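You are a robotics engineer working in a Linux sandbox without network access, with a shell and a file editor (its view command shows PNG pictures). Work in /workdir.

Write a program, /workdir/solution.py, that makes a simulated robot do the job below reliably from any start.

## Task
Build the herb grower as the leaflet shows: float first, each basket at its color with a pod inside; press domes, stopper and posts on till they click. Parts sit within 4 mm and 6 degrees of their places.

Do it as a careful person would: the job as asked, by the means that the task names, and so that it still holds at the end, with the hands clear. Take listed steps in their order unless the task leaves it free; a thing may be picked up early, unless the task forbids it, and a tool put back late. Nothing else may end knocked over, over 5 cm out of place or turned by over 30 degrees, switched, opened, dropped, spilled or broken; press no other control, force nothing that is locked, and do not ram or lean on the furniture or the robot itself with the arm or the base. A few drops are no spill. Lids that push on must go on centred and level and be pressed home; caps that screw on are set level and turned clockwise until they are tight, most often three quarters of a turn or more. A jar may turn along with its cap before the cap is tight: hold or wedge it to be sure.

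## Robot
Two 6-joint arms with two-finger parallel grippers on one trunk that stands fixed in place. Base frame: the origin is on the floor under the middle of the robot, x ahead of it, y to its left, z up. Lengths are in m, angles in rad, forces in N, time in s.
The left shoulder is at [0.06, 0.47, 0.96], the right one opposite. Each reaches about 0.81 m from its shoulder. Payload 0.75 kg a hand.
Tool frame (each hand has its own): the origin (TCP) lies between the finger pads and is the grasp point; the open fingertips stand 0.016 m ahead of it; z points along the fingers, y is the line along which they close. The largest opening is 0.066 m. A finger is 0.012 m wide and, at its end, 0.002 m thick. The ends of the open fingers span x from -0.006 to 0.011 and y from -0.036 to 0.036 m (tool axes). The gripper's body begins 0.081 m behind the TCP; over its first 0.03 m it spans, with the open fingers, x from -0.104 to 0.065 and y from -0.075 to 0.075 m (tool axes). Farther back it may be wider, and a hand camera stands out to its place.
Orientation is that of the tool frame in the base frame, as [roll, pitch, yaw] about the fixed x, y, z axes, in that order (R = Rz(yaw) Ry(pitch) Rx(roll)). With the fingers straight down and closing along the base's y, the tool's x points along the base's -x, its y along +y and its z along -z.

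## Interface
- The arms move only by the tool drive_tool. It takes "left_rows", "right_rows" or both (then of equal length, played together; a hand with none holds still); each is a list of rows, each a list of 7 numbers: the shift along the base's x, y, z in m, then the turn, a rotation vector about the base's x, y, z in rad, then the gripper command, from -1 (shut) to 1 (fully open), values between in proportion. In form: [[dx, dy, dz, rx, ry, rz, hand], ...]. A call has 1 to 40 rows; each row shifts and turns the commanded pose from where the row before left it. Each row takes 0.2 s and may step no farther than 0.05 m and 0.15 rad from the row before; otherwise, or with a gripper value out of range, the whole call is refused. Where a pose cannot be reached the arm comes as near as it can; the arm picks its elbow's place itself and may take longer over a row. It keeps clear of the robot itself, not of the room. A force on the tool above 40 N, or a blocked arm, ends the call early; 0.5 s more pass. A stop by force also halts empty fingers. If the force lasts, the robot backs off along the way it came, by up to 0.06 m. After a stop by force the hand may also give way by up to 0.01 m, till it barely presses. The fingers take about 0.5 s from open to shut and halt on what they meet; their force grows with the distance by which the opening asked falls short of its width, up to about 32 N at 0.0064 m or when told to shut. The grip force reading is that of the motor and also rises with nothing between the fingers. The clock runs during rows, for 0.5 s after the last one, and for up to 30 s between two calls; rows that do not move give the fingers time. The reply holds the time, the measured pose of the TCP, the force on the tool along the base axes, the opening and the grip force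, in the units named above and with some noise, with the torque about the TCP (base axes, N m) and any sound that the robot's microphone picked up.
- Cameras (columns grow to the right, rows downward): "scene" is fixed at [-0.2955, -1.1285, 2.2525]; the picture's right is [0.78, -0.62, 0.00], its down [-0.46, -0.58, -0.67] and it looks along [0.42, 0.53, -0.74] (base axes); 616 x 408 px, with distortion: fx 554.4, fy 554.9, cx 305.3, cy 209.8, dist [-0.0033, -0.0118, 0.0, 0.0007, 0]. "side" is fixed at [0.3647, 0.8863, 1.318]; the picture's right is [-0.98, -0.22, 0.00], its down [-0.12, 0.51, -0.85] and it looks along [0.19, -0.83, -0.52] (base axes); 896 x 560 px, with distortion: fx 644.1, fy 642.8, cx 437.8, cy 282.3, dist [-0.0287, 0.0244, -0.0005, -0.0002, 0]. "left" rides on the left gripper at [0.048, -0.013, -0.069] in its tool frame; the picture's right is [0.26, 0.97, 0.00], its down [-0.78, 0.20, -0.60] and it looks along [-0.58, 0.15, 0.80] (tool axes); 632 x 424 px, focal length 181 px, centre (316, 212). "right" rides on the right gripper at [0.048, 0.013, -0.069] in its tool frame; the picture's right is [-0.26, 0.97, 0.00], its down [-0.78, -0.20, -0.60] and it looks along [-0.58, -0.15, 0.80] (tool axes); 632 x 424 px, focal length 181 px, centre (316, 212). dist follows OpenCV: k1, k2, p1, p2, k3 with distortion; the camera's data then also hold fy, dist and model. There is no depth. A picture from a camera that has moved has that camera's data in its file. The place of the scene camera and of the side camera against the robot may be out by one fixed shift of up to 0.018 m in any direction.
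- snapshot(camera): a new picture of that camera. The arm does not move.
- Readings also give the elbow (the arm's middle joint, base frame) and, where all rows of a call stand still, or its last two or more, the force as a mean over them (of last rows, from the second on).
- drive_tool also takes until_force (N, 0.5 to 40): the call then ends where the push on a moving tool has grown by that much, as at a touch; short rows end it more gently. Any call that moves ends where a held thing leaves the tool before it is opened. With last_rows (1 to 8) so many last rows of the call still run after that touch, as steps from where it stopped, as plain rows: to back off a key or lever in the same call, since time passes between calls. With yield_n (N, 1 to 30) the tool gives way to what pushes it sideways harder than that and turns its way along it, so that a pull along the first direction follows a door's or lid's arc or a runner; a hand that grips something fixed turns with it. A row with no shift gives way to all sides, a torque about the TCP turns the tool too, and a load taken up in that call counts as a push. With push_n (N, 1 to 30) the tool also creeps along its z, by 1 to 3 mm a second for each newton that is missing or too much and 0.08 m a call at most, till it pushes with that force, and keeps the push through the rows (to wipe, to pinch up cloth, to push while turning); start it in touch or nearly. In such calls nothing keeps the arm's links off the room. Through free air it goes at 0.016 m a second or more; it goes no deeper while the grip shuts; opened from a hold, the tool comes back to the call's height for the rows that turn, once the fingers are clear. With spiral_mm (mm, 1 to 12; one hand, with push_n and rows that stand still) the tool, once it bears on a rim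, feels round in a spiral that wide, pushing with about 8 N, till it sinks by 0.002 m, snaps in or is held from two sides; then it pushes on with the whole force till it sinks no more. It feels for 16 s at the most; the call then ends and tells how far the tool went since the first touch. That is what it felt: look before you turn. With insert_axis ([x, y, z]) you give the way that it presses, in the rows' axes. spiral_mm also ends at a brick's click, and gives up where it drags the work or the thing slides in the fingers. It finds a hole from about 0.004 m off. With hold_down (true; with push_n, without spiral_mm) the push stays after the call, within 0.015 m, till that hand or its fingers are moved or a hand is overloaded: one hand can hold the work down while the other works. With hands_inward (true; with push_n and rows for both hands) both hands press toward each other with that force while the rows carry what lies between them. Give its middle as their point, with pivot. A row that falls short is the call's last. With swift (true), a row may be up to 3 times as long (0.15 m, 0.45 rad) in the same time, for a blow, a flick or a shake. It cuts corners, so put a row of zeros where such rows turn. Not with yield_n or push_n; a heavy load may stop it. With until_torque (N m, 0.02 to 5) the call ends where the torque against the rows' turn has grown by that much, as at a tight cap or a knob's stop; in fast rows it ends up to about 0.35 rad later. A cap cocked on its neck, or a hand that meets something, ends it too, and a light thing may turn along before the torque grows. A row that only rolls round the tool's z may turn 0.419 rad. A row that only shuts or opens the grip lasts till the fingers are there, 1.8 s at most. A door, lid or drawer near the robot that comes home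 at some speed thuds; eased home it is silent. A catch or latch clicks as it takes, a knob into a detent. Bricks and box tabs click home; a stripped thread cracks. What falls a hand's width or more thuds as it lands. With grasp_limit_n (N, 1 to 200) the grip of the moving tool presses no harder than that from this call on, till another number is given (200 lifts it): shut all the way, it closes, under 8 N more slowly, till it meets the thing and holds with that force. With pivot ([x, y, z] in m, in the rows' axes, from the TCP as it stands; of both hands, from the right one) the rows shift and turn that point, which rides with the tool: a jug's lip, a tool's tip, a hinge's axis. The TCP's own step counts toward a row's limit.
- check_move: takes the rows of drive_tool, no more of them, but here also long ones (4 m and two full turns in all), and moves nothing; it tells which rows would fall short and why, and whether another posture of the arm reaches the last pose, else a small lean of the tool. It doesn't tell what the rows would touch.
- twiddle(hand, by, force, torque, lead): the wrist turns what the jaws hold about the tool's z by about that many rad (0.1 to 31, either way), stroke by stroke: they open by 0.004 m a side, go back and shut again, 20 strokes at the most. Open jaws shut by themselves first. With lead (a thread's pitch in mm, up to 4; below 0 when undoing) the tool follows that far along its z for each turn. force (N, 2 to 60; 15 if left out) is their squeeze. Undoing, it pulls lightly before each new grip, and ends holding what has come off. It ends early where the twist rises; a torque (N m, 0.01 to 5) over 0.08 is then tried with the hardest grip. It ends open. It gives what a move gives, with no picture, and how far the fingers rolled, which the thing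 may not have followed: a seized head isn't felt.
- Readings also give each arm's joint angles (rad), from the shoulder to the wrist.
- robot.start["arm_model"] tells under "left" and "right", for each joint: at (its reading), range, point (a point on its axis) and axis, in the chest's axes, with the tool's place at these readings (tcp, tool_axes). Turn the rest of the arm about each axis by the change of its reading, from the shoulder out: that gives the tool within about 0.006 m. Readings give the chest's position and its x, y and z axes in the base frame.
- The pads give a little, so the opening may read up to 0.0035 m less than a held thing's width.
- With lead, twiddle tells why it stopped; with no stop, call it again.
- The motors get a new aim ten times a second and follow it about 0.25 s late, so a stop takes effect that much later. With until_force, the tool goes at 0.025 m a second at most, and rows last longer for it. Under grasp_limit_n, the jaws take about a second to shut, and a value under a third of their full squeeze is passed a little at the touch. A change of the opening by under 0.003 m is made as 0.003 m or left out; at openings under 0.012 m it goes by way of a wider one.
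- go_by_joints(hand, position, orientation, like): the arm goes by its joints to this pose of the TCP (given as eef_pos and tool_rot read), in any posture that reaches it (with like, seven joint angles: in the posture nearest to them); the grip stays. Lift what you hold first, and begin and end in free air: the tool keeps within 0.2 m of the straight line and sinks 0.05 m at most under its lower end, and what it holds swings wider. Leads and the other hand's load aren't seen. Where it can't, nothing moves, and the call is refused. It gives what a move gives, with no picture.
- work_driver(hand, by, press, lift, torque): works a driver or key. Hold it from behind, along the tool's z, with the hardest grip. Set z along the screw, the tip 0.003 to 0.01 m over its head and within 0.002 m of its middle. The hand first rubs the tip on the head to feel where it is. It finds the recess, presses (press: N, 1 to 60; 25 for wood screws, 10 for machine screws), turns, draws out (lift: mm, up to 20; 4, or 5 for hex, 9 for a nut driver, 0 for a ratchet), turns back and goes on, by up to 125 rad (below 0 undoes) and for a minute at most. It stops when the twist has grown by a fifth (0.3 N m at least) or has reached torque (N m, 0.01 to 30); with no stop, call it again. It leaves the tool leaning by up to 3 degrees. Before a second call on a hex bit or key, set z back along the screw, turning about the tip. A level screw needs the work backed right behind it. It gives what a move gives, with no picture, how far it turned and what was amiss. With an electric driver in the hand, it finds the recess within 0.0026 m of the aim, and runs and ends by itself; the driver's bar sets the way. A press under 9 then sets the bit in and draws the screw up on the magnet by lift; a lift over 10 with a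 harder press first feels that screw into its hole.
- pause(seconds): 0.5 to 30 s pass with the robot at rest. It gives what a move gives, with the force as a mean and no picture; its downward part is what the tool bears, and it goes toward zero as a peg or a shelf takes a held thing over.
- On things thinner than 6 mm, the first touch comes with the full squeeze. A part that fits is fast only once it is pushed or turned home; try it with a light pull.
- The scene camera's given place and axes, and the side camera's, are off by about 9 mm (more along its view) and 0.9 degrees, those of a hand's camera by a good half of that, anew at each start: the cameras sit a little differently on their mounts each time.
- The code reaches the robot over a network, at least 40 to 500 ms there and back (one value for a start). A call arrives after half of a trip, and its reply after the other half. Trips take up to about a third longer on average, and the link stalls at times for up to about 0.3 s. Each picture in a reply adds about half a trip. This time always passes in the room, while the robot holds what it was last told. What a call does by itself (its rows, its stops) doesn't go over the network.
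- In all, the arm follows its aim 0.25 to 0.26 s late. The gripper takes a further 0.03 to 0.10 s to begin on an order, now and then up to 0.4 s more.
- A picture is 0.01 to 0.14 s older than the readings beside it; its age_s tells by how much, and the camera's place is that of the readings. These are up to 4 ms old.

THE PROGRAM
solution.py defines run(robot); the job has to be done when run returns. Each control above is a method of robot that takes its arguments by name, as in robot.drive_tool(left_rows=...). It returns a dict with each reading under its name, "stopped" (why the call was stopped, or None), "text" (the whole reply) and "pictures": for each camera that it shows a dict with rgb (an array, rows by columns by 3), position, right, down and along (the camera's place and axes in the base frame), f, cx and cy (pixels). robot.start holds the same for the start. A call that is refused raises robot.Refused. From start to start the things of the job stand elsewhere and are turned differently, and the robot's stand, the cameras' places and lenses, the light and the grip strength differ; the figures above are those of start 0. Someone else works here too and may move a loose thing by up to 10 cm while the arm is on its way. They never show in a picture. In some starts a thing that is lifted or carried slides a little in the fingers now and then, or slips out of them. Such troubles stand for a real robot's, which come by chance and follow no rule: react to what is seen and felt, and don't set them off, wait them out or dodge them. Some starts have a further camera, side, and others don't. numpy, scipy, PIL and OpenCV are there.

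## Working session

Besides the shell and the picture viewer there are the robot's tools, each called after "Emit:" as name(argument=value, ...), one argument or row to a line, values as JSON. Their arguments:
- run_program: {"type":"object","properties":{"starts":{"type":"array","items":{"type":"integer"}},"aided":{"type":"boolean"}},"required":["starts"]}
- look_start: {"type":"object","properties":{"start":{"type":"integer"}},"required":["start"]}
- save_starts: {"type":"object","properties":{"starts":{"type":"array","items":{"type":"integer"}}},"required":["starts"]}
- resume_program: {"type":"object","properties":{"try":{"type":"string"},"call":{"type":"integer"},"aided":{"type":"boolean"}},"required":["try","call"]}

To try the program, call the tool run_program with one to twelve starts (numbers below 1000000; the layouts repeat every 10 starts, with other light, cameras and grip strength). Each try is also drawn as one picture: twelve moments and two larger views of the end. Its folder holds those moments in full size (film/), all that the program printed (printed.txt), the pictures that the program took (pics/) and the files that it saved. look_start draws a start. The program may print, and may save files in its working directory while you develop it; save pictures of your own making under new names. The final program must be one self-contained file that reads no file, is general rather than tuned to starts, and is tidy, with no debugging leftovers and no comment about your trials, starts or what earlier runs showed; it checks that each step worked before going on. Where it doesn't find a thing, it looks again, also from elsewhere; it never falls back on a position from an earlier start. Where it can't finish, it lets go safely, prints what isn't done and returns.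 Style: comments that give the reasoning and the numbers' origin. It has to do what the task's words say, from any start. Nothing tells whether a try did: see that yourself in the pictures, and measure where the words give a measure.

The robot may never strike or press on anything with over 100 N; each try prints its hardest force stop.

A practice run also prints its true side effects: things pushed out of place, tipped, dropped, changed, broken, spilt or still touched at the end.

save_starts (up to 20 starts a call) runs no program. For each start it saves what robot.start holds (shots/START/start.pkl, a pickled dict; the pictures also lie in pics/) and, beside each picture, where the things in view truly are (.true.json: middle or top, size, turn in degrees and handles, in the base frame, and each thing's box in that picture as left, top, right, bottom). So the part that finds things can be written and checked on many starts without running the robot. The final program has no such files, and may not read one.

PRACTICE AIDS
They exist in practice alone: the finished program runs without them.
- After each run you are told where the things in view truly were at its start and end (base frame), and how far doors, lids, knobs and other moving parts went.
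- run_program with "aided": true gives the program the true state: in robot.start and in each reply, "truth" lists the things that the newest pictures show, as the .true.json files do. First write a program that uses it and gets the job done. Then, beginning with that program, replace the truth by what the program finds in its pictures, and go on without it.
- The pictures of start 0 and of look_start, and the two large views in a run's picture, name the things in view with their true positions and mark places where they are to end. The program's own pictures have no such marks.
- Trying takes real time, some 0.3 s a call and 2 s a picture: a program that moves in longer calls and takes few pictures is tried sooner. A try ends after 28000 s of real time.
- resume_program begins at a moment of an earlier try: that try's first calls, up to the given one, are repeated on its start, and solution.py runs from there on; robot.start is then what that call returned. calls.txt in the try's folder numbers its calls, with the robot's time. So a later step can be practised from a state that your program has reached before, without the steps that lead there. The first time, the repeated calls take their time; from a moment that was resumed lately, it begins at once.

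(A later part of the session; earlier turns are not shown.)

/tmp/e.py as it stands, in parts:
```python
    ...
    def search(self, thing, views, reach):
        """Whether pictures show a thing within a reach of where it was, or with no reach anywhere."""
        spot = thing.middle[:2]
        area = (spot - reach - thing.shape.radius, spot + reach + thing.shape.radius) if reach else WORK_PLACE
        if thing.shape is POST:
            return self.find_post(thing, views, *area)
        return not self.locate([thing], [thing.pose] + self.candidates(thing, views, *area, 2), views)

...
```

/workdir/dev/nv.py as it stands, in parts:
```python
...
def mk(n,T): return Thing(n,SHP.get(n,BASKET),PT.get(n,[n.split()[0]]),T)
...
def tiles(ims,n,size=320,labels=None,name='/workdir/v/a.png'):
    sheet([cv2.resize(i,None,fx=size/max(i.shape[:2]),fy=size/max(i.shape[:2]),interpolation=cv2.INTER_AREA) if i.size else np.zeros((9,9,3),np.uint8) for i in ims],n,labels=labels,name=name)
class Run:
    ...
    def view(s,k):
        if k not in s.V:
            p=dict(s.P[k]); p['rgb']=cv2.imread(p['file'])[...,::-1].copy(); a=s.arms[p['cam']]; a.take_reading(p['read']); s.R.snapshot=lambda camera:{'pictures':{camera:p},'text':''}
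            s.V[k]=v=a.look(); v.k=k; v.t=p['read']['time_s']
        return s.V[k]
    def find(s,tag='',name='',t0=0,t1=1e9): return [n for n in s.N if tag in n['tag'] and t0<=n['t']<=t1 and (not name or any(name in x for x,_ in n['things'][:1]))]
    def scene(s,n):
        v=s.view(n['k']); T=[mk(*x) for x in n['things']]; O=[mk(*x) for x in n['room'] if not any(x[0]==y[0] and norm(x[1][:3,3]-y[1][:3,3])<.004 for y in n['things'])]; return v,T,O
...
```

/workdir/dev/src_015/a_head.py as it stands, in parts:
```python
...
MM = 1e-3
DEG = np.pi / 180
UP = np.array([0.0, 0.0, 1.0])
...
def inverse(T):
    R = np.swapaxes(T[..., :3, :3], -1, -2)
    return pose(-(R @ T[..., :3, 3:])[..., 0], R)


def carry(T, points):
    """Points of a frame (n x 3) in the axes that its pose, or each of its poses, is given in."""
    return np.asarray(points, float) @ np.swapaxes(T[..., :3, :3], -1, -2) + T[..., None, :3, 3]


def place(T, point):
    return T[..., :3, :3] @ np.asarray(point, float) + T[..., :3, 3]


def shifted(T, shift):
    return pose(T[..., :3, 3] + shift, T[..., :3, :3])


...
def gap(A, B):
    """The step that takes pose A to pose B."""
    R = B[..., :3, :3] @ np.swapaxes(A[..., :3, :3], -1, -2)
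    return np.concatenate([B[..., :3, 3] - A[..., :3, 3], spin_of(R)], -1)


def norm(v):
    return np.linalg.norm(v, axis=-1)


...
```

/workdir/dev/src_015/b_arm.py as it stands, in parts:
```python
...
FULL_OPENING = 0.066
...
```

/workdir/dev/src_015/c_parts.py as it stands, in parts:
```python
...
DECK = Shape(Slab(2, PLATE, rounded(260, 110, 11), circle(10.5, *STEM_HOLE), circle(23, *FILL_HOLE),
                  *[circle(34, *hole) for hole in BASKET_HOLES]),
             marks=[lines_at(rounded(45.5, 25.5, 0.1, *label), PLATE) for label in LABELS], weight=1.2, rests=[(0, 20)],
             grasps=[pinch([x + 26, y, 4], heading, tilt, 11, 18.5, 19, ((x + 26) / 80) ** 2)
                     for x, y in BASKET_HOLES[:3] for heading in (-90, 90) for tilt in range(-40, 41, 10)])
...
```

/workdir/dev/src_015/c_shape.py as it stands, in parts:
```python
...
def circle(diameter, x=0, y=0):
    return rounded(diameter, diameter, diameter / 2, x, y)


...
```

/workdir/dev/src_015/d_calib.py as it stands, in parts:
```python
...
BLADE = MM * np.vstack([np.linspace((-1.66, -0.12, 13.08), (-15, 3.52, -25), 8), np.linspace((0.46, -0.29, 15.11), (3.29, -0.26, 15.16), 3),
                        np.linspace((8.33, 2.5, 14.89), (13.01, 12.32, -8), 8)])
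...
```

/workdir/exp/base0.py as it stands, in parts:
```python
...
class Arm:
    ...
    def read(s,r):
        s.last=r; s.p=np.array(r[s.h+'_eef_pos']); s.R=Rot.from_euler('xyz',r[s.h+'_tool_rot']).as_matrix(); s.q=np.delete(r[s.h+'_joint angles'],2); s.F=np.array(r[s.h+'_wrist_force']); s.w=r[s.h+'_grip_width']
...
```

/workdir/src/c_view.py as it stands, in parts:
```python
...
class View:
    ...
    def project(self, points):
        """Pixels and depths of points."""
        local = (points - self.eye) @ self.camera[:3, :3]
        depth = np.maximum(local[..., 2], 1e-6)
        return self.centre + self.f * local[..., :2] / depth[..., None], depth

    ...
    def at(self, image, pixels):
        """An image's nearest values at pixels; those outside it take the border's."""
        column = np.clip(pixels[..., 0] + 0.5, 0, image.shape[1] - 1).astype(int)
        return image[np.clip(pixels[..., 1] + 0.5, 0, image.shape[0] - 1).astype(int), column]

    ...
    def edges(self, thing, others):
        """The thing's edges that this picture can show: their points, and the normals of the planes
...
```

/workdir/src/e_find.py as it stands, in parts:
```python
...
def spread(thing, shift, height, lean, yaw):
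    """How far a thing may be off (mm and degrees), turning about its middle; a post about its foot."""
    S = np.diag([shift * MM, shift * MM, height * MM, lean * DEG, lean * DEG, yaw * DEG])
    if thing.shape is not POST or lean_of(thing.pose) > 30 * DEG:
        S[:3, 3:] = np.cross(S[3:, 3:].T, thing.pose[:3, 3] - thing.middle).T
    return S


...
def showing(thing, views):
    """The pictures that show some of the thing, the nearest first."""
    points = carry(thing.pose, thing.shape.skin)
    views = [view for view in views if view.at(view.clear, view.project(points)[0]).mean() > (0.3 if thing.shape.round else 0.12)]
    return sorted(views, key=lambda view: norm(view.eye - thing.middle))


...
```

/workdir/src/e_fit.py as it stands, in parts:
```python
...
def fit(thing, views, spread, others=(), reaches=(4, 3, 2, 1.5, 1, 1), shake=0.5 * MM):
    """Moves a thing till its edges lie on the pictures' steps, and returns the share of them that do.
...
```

```bash
cd /workdir/dev && cat > v2.py <<'EOF'
import glob,re,numpy as np
np.set_printoptions(precision=1,suppress=True,linewidth=200)
rows=[]
for d in sorted(glob.glob('/workdir/runs/01[0-6]_start*')):
    try: t=open(d+'/out.txt').read()
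    except: continue
    m=re.search(r'calibrated \[\[(.*?)\]\s*\[(.*?)\]\] (\S+) outline (\S+) \[(.*?)\]',t,re.S)
    if not m: continue
    e=np.array([m[1].split(),m[2].split()],float); dk=re.findall(r'locate deck (\S+) \S+ lean \S+ \[(.*?)\]',t)[:2]; hv=re.search(r'confirm deck (\S+) .*\n.*hover',t)
    rows.append((np.linalg.norm(e[0,6:9]),d[-11:],e[0,6:12],e[1,6:9],m[4],[(x[0],x[1].split()[2]) for x in dk],hv and hv[1]))
A=np.array([r[2][:3] for r in rows]+[r[3] for r in rows]); print(len(rows),A.mean(0),A.std(0),np.percentile(np.linalg.norm(A,axis=1),[50,80,95,99,100]))
for r in sorted(rows,key=lambda r:-r[0])[:14]: print(round(r[0],1),*r[1:])
print('lowest hover'); 
for r in sorted([r for r in rows if r[-1]],key=lambda r:float(r[-1]))[:12]: print(round(r[0],1),*r[1:])
EOF
python v2.py; cat > v3.py <<'EOF'
from nv import *
r=Run(sys.argv[1]); ims=[]
for k in (0,3):
    v=r.view(k); im=cv2.resize(v.rgb,None,fx=3,fy=3,interpolation=cv2.INTER_CUBIC); im=(255*(im/255.)**.5).astype(np.uint8)
    b=np.vstack([(BLADE+[0,FULL_OPENING/2,0])*[1,s,1] for s in(1,-1)])
    for a in v.project(carry(v.tool,b))[0]: cv2.circle(im,tuple(np.int32((a+.5)*3)),3,(0,255,0),-1)
    ims.append(im[400:,200:1700])
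tiles(ims,1,1300)
EOF
python v3.py 016_start207
```

```text
72 [-0.3 -0.6  0.6] [4.2 3.1 4.4] [ 5.8  8.3 12.  14.6 15.4]
15.4 012_start72 [-7.2  5.4 12.5  5.2 12.2 -2.8] [-7.1 -3.4  2.5] 0.21 [('0.94', '765.6'), ('0.95', '764.9')] 0.96
14.4 015_start89 [-4.   2.7 13.6  1.2 -0.6  0.2] [-0.3 -1.1 -2.3] 0.22 [('0.78', '762.6'), ('0.88', '764.1')] 0.78
13.5 16_start207 [ 8.5 -7.5 -7.4  3.  -1.6 -2.3] [ 0.2 -1.4  3.3] 0.24 [('0.85', '765.4'), ('0.63', '767.9')] 0.51
12.8 012_start73 [-10.4   2.8   6.9   2.3  -1.7  -2.2] [-4.3 -1.2 -2.2] 0.23 [('0.95', '762.9'), ('0.98', '764.')] 0.94
12.2 011_start58 [ -9.3   0.8   7.9 -12.3   1.4  -1.9] [ 1.6  1.6 -0.6] 0.22 [('0.95', '766.5'), ('0.98', '766.4')] 0.94
11.5 15_start124 [ 4.1 -6.1 -8.9  0.2 -1.6 -2.9] [-4.2  0.8 -0.8] 0.23 [('0.93', '765.'), ('0.98', '766.4')] 0.96
11.4 011_start60 [-6.2  7.9  5.5  4.9  3.4 -5.4] [ 1.   0.5 -3.9] 0.23 [('0.96', '766.3'), ('0.96', '766.7')] 0.97
11.3 010_start45 [ 0.9  8.2 -7.7 -5.5  0.  -3. ] [-3.6  0.4 -1.2] 0.22 [('0.89', '761.4'), ('0.92', '763.6')] 0.75
10.6 012_start65 [-2.6 -1.7 10.1 -0.1 -4.9 -6.7] [ 4.3 -8.4 -6.2] 0.22 [('0.9', '762.2'), ('0.94', '763.5')] 0.94
10.0 012_start64 [ 7.7 -0.9 -6.3  7.4  3.5 -4. ] [-3.8 -1.3 -1.4] 0.24 [('0.88', '766.8'), ('0.93', '768.')] 0.85
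9.9 012_start66 [  1.3   7.9  -5.9  -5.5 -10.7  -7.5] [-1.4 -0.1  0.5] 0.27 [('0.87', '762.8'), ('0.96', '763.8')] 0.84
9.7 010_start49 [ 4.4 -5.5 -6.7  6.4  0.1 -0.4] [-4.9  5.7 -0.8] 0.21 [('0.91', '761.8'), ('0.96', '763.2')] 0.86
9.3 012_start69 [ 8.9 -2.7 -0.6  2.7  4.3 -2.2] [-9.5 -0.6  5.4] 0.21 [('0.95', '761.1'), ('0.91', '761.8')] 0.95
9.0 16_start205 [ 3.5 -0.8 -8.2 -0.  -2.4 -8.1] [-3.5 -2.6 12.9] 0.18 [('0.92', '764.1'), ('0.98', '764.9')] 0.94
lowest hover
13.5 16_start207 [ 8.5 -7.5 -7.4  3.  -1.6 -2.3] [ 0.2 -1.4  3.3] 0.24 [('0.85', '765.4'), ('0.63', '767.9')] 0.51
7.4 16_start208 [-6.3  1.1  3.7 -8.8 -7.3  3.8] [2.7 4.7 4.8] 0.27 [('0.87', '763.'), ('0.9', '762.9')] 0.7
2.8 16_start209 [ -0.2  -2.6   1.1 -10.3   9.5  -5. ] [ 5.  -1.2 -3.7] 0.24 [('0.73', '765.'), ('0.75', '764.4')] 0.72
7.4 010_start47 [-2.5  1.   6.9  4.3  0.2  3.1] [ 3.5 -1.9 -2.8] 0.26 [('0.91', '764.3'), ('0.96', '766.')] 0.74
11.3 010_start45 [ 0.9  8.2 -7.7 -5.5  0.  -3. ] [-3.6  0.4 -1.2] 0.22 [('0.89', '761.4'), ('0.92', '763.6')] 0.75
3.9 013_start77 [ 3.4  1.8 -0.8  0.1  4.5 -2.5] [-2.  -6.3  5. ] 0.22 [('0.86', '764.2'), ('0.89', '765.6')] 0.75
4.2 015_start90 [-1.8  2.9 -2.5 10.3  0.2  2.5] [ 1.5 -2.7  2.6] 0.23 [('0.89', '764.5'), ('0.84', '766.2')] 0.76
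14.4 015_start89 [-4.   2.7 13.6  1.2 -0.6  0.2] [-0.3 -1.1 -2.3] 0.22 [('0.78', '762.6'), ('0.88', '764.1')] 0.78
9.9 012_start66 [  1.3   7.9  -5.9  -5.5 -10.7  -7.5] [-1.4 -0.1  0.5] 0.27 [('0.87', '762.8'), ('0.96', '763.8')] 0.84
10.0 012_start64 [ 7.7 -0.9 -6.3  7.4  3.5 -4. ] [-3.8 -1.3 -1.4] 0.24 [('0.88', '766.8'), ('0.93', '768.')] 0.85
9.7 010_start49 [ 4.4 -5.5 -6.7  6.4  0.1 -0.4] [-4.9  5.7 -0.8] 0.21 [('0.91', '761.8'), ('0.96', '763.2')] 0.86
8.3 011_start53 [-7.8  1.8  2.2  1.3  2.8  1.9] [-7.3 -1.6  2.8] 0.21 [('0.92', '762.'), ('0.97', '763.')] 0.86
```

View /workdir/v/a.png

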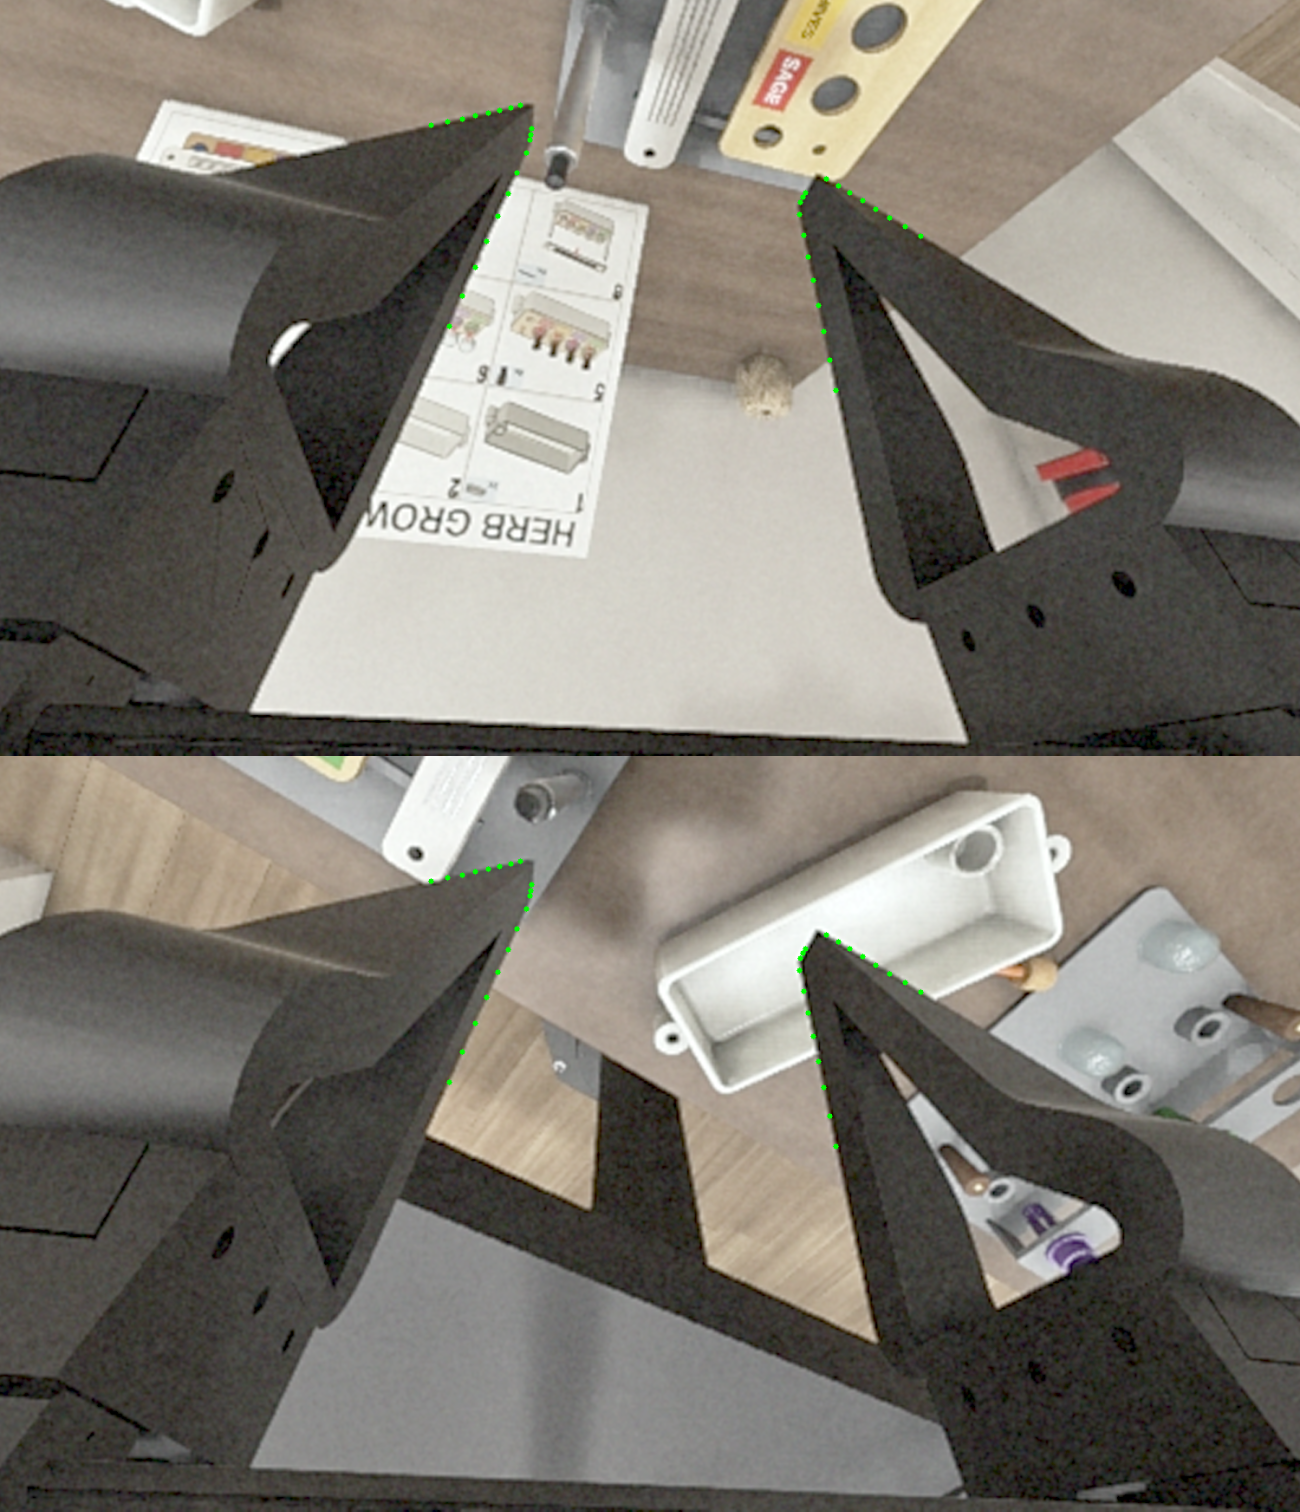

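```bash
cd /workdir/dev && cat > v4.py <<'EOF'
from nv import *
r=Run(sys.argv[1]); N=r.find('','deck',float(sys.argv[2]),float(sys.argv[3])); 
st=[T for n,T in r.find('stock')[0]['room'] if n=='deck'][0]
tr=[x for x in r.L[0][2]['truth'] if 'deck' in x['name']][0]; print(tr['centre'],tr.get('tilt'),st[:3,3]*1000)
for n in N:
    v,T,O=r.scene(n); t=T[0].at(st); e0=fit(t.at(st),[v],spread(t,.01,.01,.01,.01),O)
    best=None
    for dz in(-4,0,4):
        t=T[0].at(shifted(st,dz*MM*UP)); e=fit(t,[v],spread(t,5,4,2,2),O,(5,4,3,2,1.5,1,1))
        if best is None or e>best[0]: best=(e,t)
    e,t=best; print(n['tag'],n['k'],round(e0,2),round(e,2),(t.middle-place(st,DECK.middle))*1000,gap(st,t.pose)[3:]/DEG,'q',v.read/DEG)
print('survey')
for k in range(10):
    v=r.view(k); t=mk('deck',st); O=[mk(*x) for x in r.find('stock')[0]['room'] if x[0]!='deck']
    if showing(t,[v]):
        e=fit(t,[v],spread(t,5,4,2,2),O,(5,4,3,2,1.5,1,1)); print(k,round(e,2),(t.middle-place(st,DECK.middle))*1000,gap(st,t.pose)[3:]/DEG,'q',v.read/DEG)
EOF
python v4.py 016_start207 140 220
```

```text
[0.522, 0.588, 0.761] 0 [519.4 587.9 760.4]
inspect 22 0.72 0.96 [ 1.4  0.7 -0.3] [-0.5  0.   0.1] q [ -20.6   34.7   63.5   12.3   90.5 -128.5]
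inspect 23 0.47 0.84 [ 1.1  3.8 -1.1] [0.5 0.2 0.2] q [  2.4  10.1 108.7 -34.5  51.5  80.5]
hover 24 0.8 0.86 [0.5 0.9 0.1] [-0.5 -0.   0. ] q [ -15.7   30.7   92.     0.5   57.  -106.2]
inspect 25 0.78 0.96 [ 1.2  0.4 -0. ] [-0.6 -0.1  0.2] q [ -21.8   31.8   68.    14.4   85.7 -115.3]
inspect 26 0.41 0.97 [1.1 4.1 0.5] [-0.2  0.1 -0.1] q [  8.6   2.4 131.3 -68.8  37.7 106.1]
hover 27 0.69 0.82 [0.6 1.1 0.1] [-0.5 -0.1  0.1] q [ -16.    30.7   92.     0.4   57.  -106.4]
inspect 28 0.84 0.96 [ 1.  -0.3 -0.5] [-0.5 -0.1  0.2] q [ -21.8   31.7   67.8   14.3   85.9 -115.6]
inspect 29 0.38 0.97 [1.2 4.2 0.4] [-0.2  0.1 -0.1] q [  8.4   2.1 131.5 -68.9  37.4 106. ]
hover 30 0.64 0.79 [0.  1.7 1.3] [-0.4 -0.1  0. ] q [ -16.    30.7   91.9    0.4   57.2 -106.6]
inspect 31 0.76 0.92 [1.2 0.3 0.1] [-0.5 -0.1  0.2] q [ -22.1   32.2   67.6   14.3   86.  -115.7]
inspect 32 0.4 0.97 [1.  4.4 0.4] [-0.2  0.1 -0.1] q [  8.4   2.2 131.4 -68.9  37.3 106.4]
hover 33 0.69 0.82 [0.5 1.1 0.1] [-0.5 -0.1  0. ] q [ -15.9   30.6   91.9    0.4   57.1 -106.5]
survey
0 0.95 [ 1.8  3.1 -0.4] [ 0.3 -0.1 -0. ] q [ 2.5 10.4 89.3 -0.6 70.7  2.7]
1 0.96 [ 1.6  1.1 -0.6] [0.  0.2 0.1] q [ -2.2  20.9  72.9   4.8  83.6 -62.2]
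2 0.92 [ 0.3 -0.4  0.2] [-0.  -0.2  0.1] q [  -6.3   37.9   45.5   13.9  102.8 -114.2]
3 0.93 [-0.4  0.3 -0.5] [-0.4 -0.2 -0.1] q [  17.6    6.8   94.5   -9.9   67.5 -139.2]
4 0.88 [0.9 2.6 1.7] [ 0.1 -0.1 -0.1] q [ 16.7  29.7  59.9 -15.   88.4  81.9]
5 0.94 [2.3 1.5 0.1] [-0.   0.3  0.2] q [  5.5   2.4 104.1  10.3  44.8 -19.9]
8 0.75 [-0.5 -0.1 -0.6] [ 0.  -1.2  0.9] q [ 45.5  29.8  59.2 -10.2  89.1  80.7]
```

```bash
cd /workdir/dev && cat > v5.py <<'EOF'
# free fits of the deck in single left views before it is picked: camera poses relative to the deck
from nv import *
import glob
out={}
for d in sorted(glob.glob('/workdir/runs/01[1256]_start*'))[int(sys.argv[1])::2]:
    try: r=Run(d); S=r.find('stock')[0]
    except Exception as e: continue
    st=[T for n,T in S['room'] if n=='deck'][0]; O=[mk(*x) for x in S['room'] if x[0]!='deck']
    held=r.find('held','deck'); t1=held[0]['t'] if held else 1e9
    ks=list(range(10))+[n['k'] for n in r.find('','deck',0,t1) if n['tag'] in('inspect','hover')][:6]; rows=[]
    for k in ks:
        v=r.view(k); t=mk('deck',st)
        if v.arm.name!='left' or not showing(t,[v]): continue
        e=fit(t,[v],spread(t,5,4,2,2),O,(5,4,3,2,1.5,1,1),shake=1e-5)
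        if e>.85 and len(v.edges(t,O)[0])>200: rows.append(dict(k=k,read=v.read,cam=inverse(t.pose)@v.camera,off=t.middle-place(st,DECK.middle),rot=gap(st,t.pose)[3:]))
    a=r.arms['left']; out[d[-11:]]=dict(rows=rows,errors=a.errors,st=st)
    o=np.array([x['off'] for x in rows])*1000
    if len(o)>2: print(d[-11:],len(o),o.std(0),np.ptp(o,axis=0),flush=True)
pickle.dump(out,open(f'/tmp/dk{sys.argv[1]}.pkl','wb'))
EOF
(python v5.py 0 > /tmp/o0 & python v5.py 1 >/tmp/o1; wait); cat /tmp/o0 /tmp/o1 | sort | awk '{printf "%s%s", $0, (NR%2? "   ||  ":"\n")}'
```

```text
011_start52 11 [0.5 0.6 0.9] [1.4 2.1 3.3]   ||  011_start53 8 [0.7 0.4 1.5] [2.  1.4 5.1]
011_start54 8 [0.5 0.5 1.1] [1.7 1.4 3.7]   ||  011_start55 7 [0.4 0.4 0.6] [1.3 1.4 1.6]
011_start56 6 [0.3 0.4 0.6] [0.7 1.3 1.8]   ||  011_start58 6 [0.4 0.3 1. ] [0.8 0.8 3.2]
011_start59 8 [0.9 0.7 0.8] [2.3 2.6 2.6]   ||  011_start60 10 [0.4 0.5 1.3] [1.2 2.1 4.8]
011_start61 9 [0.4 0.5 1.1] [1.3 1.5 3.6]   ||  011_start62 7 [0.2 0.3 0.5] [0.8 0.8 1.6]
011_start63 8 [0.4 0.2 0.9] [1.4 0.7 2.7]   ||  012_start64 8 [0.6 0.8 0.6] [1.9 2.4 2.3]
012_start65 7 [0.2 0.3 0.8] [0.7 0.9 2.6]   ||  012_start66 5 [0.3 0.3 0.6] [0.9 0.8 1.7]
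012_start67 7 [0.5 0.4 1. ] [1.5 1.  2.6]   ||  012_start68 6 [0.3 0.3 0.4] [0.8 0.9 1.3]
012_start69 9 [0.3 0.3 0.5] [1.2 1.1 1.8]   ||  012_start70 10 [0.3 0.3 0.9] [1.2 1.2 3. ]
012_start71 9 [0.4 0.3 0.7] [1.1 1.2 2.3]   ||  012_start72 10 [0.4 0.3 1. ] [1.6 1.1 3.8]
012_start73 7 [0.6 0.4 1.1] [2.1 1.3 3.4]   ||  012_start74 7 [0.3 0.4 0.7] [0.9 1.2 2.2]
012_start75 8 [0.3 0.5 0.9] [1.1 1.6 3. ]   ||  015_start86 7 [0.4 0.3 0.9] [1.4 0.9 2.4]
015_start87 7 [0.2 0.3 0.4] [0.5 0.9 1.4]   ||  015_start88 7 [0.3 0.5 0.7] [1.  1.4 1.9]
015_start89 4 [0.7 0.2 0.8] [1.9 0.5 2.1]   ||  015_start90 6 [0.4 0.2 0.9] [1.2 0.6 2.6]
015_start91 9 [0.7 0.9 1.2] [2.  2.6 3.6]   ||  015_start92 10 [0.7 0.4 1.3] [2.4 1.3 4.8]
015_start93 9 [0.4 0.3 1.6] [1.4 1.2 5.9]   ||  015_start95 8 [0.1 0.3 0.6] [0.3 0.9 2.1]
15_start114 7 [0.3 0.3 0.9] [0.8 1.  2.7]   ||  15_start124 9 [0.2 0.3 0.6] [0.6 1.  2.1]
15_start134 8 [0.4 0.2 0.9] [1.2 0.7 2.8]   ||  16_start200 10 [0.4 0.5 1.5] [1.5 1.8 5.8]
16_start201 9 [0.5 0.3 1.1] [1.4 0.8 4. ]   ||  16_start202 11 [0.4 0.6 1.3] [1.2 2.4 4.4]
16_start203 7 [0.4 0.3 1. ] [1.2 0.9 3.4]   ||  16_start204 7 [0.2 0.4 0.6] [0.8 1.3 1.8]
16_start205 8 [0.4 0.3 0.6] [1.  0.9 1.6]   ||  16_start206 5 [0.2 0.4 0.6] [0.6 1.1 1.6]
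16_start207 7 [0.6 1.3 0.7] [2.3 3.7 2. ]   ||  16_start208 7 [0.5 1.9 2.2] [1.2 5.8 6.8]
16_start209 4 [0.4 0.7 1.1] [0.9 1.9 2.7]   ||  16_start210 10 [0.5 0.3 0.9] [1.6 1.  3.1]
16_start212 10 [0.6 0.3 1.2] [2.4 1.  4.9]   ||  
```

```bash
cd /workdir && cat build.sh && wc -l src/*.py && ls runs | tail -15 && ls dev exp
```

```text
#!/bin/bash
# build.sh [extra exp files] : concatenates src/*.py into solution.py; FINAL=1 strips the dev parts
cd /workdir; : > solution.py
for n in a_head b_arm c_shape c_parts c_view d_calib e_fit e_find f_room g_plan h_eyes i_hands j_job; do cat src/$n.py >> solution.py; done
if [ -n "$FINAL" ]; then sed -i '/#dev$/d' solution.py; else cat src/dev_log.py >> solution.py; for n in "$@"; do cat exp/$n.py >> solution.py; done; fi
python -m py_compile solution.py && wc -l solution.py
   107 src/a_head.py
   253 src/b_arm.py
    52 src/c_parts.py
   202 src/c_shape.py
   131 src/c_view.py
   127 src/d_calib.py
    25 src/dev_log.py
   257 src/e_find.py
    49 src/e_fit.py
   124 src/f_room.py
   233 src/g_plan.py
   274 src/h_eyes.py
   386 src/i_hands.py
   243 src/j_job.py
  2463 total
015_start92
015_start93
015_start95
016_start200
016_start201
016_start202
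016_start203
016_start204
016_start205
016_start206
016_start207
016_start208
016_start209
016_start210
016_start212
dev:
ab.py
c1.py
c2.py
cal.pkl
cal1.py
cal2.py
cal3.py
cal4.py
cl.py
core.py
d1.py
d2.py
dim2.py
dim3.py
dims.json
dims.py
dims2.py
dims3.py
dims_out.json
dims_poses.pkl
dk.py
dm.py
dm2.py
dm3.py
e1.py
e2.py
e3.py
e4.py
ed.py
f1.py
fake.py
fake2.py
hue2.py
ih.py
kin2.py
leaf.py
lg.py
lg2.py
lg3.py
lg4.py
loose.pkl
m1.py
m2.py
map.py
mkset.py
mkset2.py
nv.py
o1.py
o2.py
o3.py
o4.py
o5.py
o6.py
o7.py
p1.py
p2.py
p3.py
p4.py
p5.py
p6.py
p7.py
p8.py
per.py
ph.py
ph2.py
posts.pkl
pp.py
ps.py
q1.py
q2.py
q3.py
q4.py
q5.py
q6.py
q7.py
q8.py
r1.py
r2.py
r3.py
r4.py
r5.py
rb.py
rect.py
s1.py
s57.py
s60.py
servo2.py
servo3.py
slip.py
src_008
src_009
src_010
src_011b
src_012
src_015
sv.py
t1.py
t32.py
t33.py
t34.py
t35.py
tip1.py
tip2.py
tip3.py
tip4.py
tips.pkl
tr.py
u1.py
u2.py
u3.py
u4.py
u5.py
u6.py
u7.py
u8.py
v1.py
v2.py
v3.py
v4.py
v5.py
yellow.pkl
z1.py
z2.py

exp:
base0.py
dome.py
e1.py
e2.py
e3.py
e4.py
e5.py
posts.py
rub.py
```

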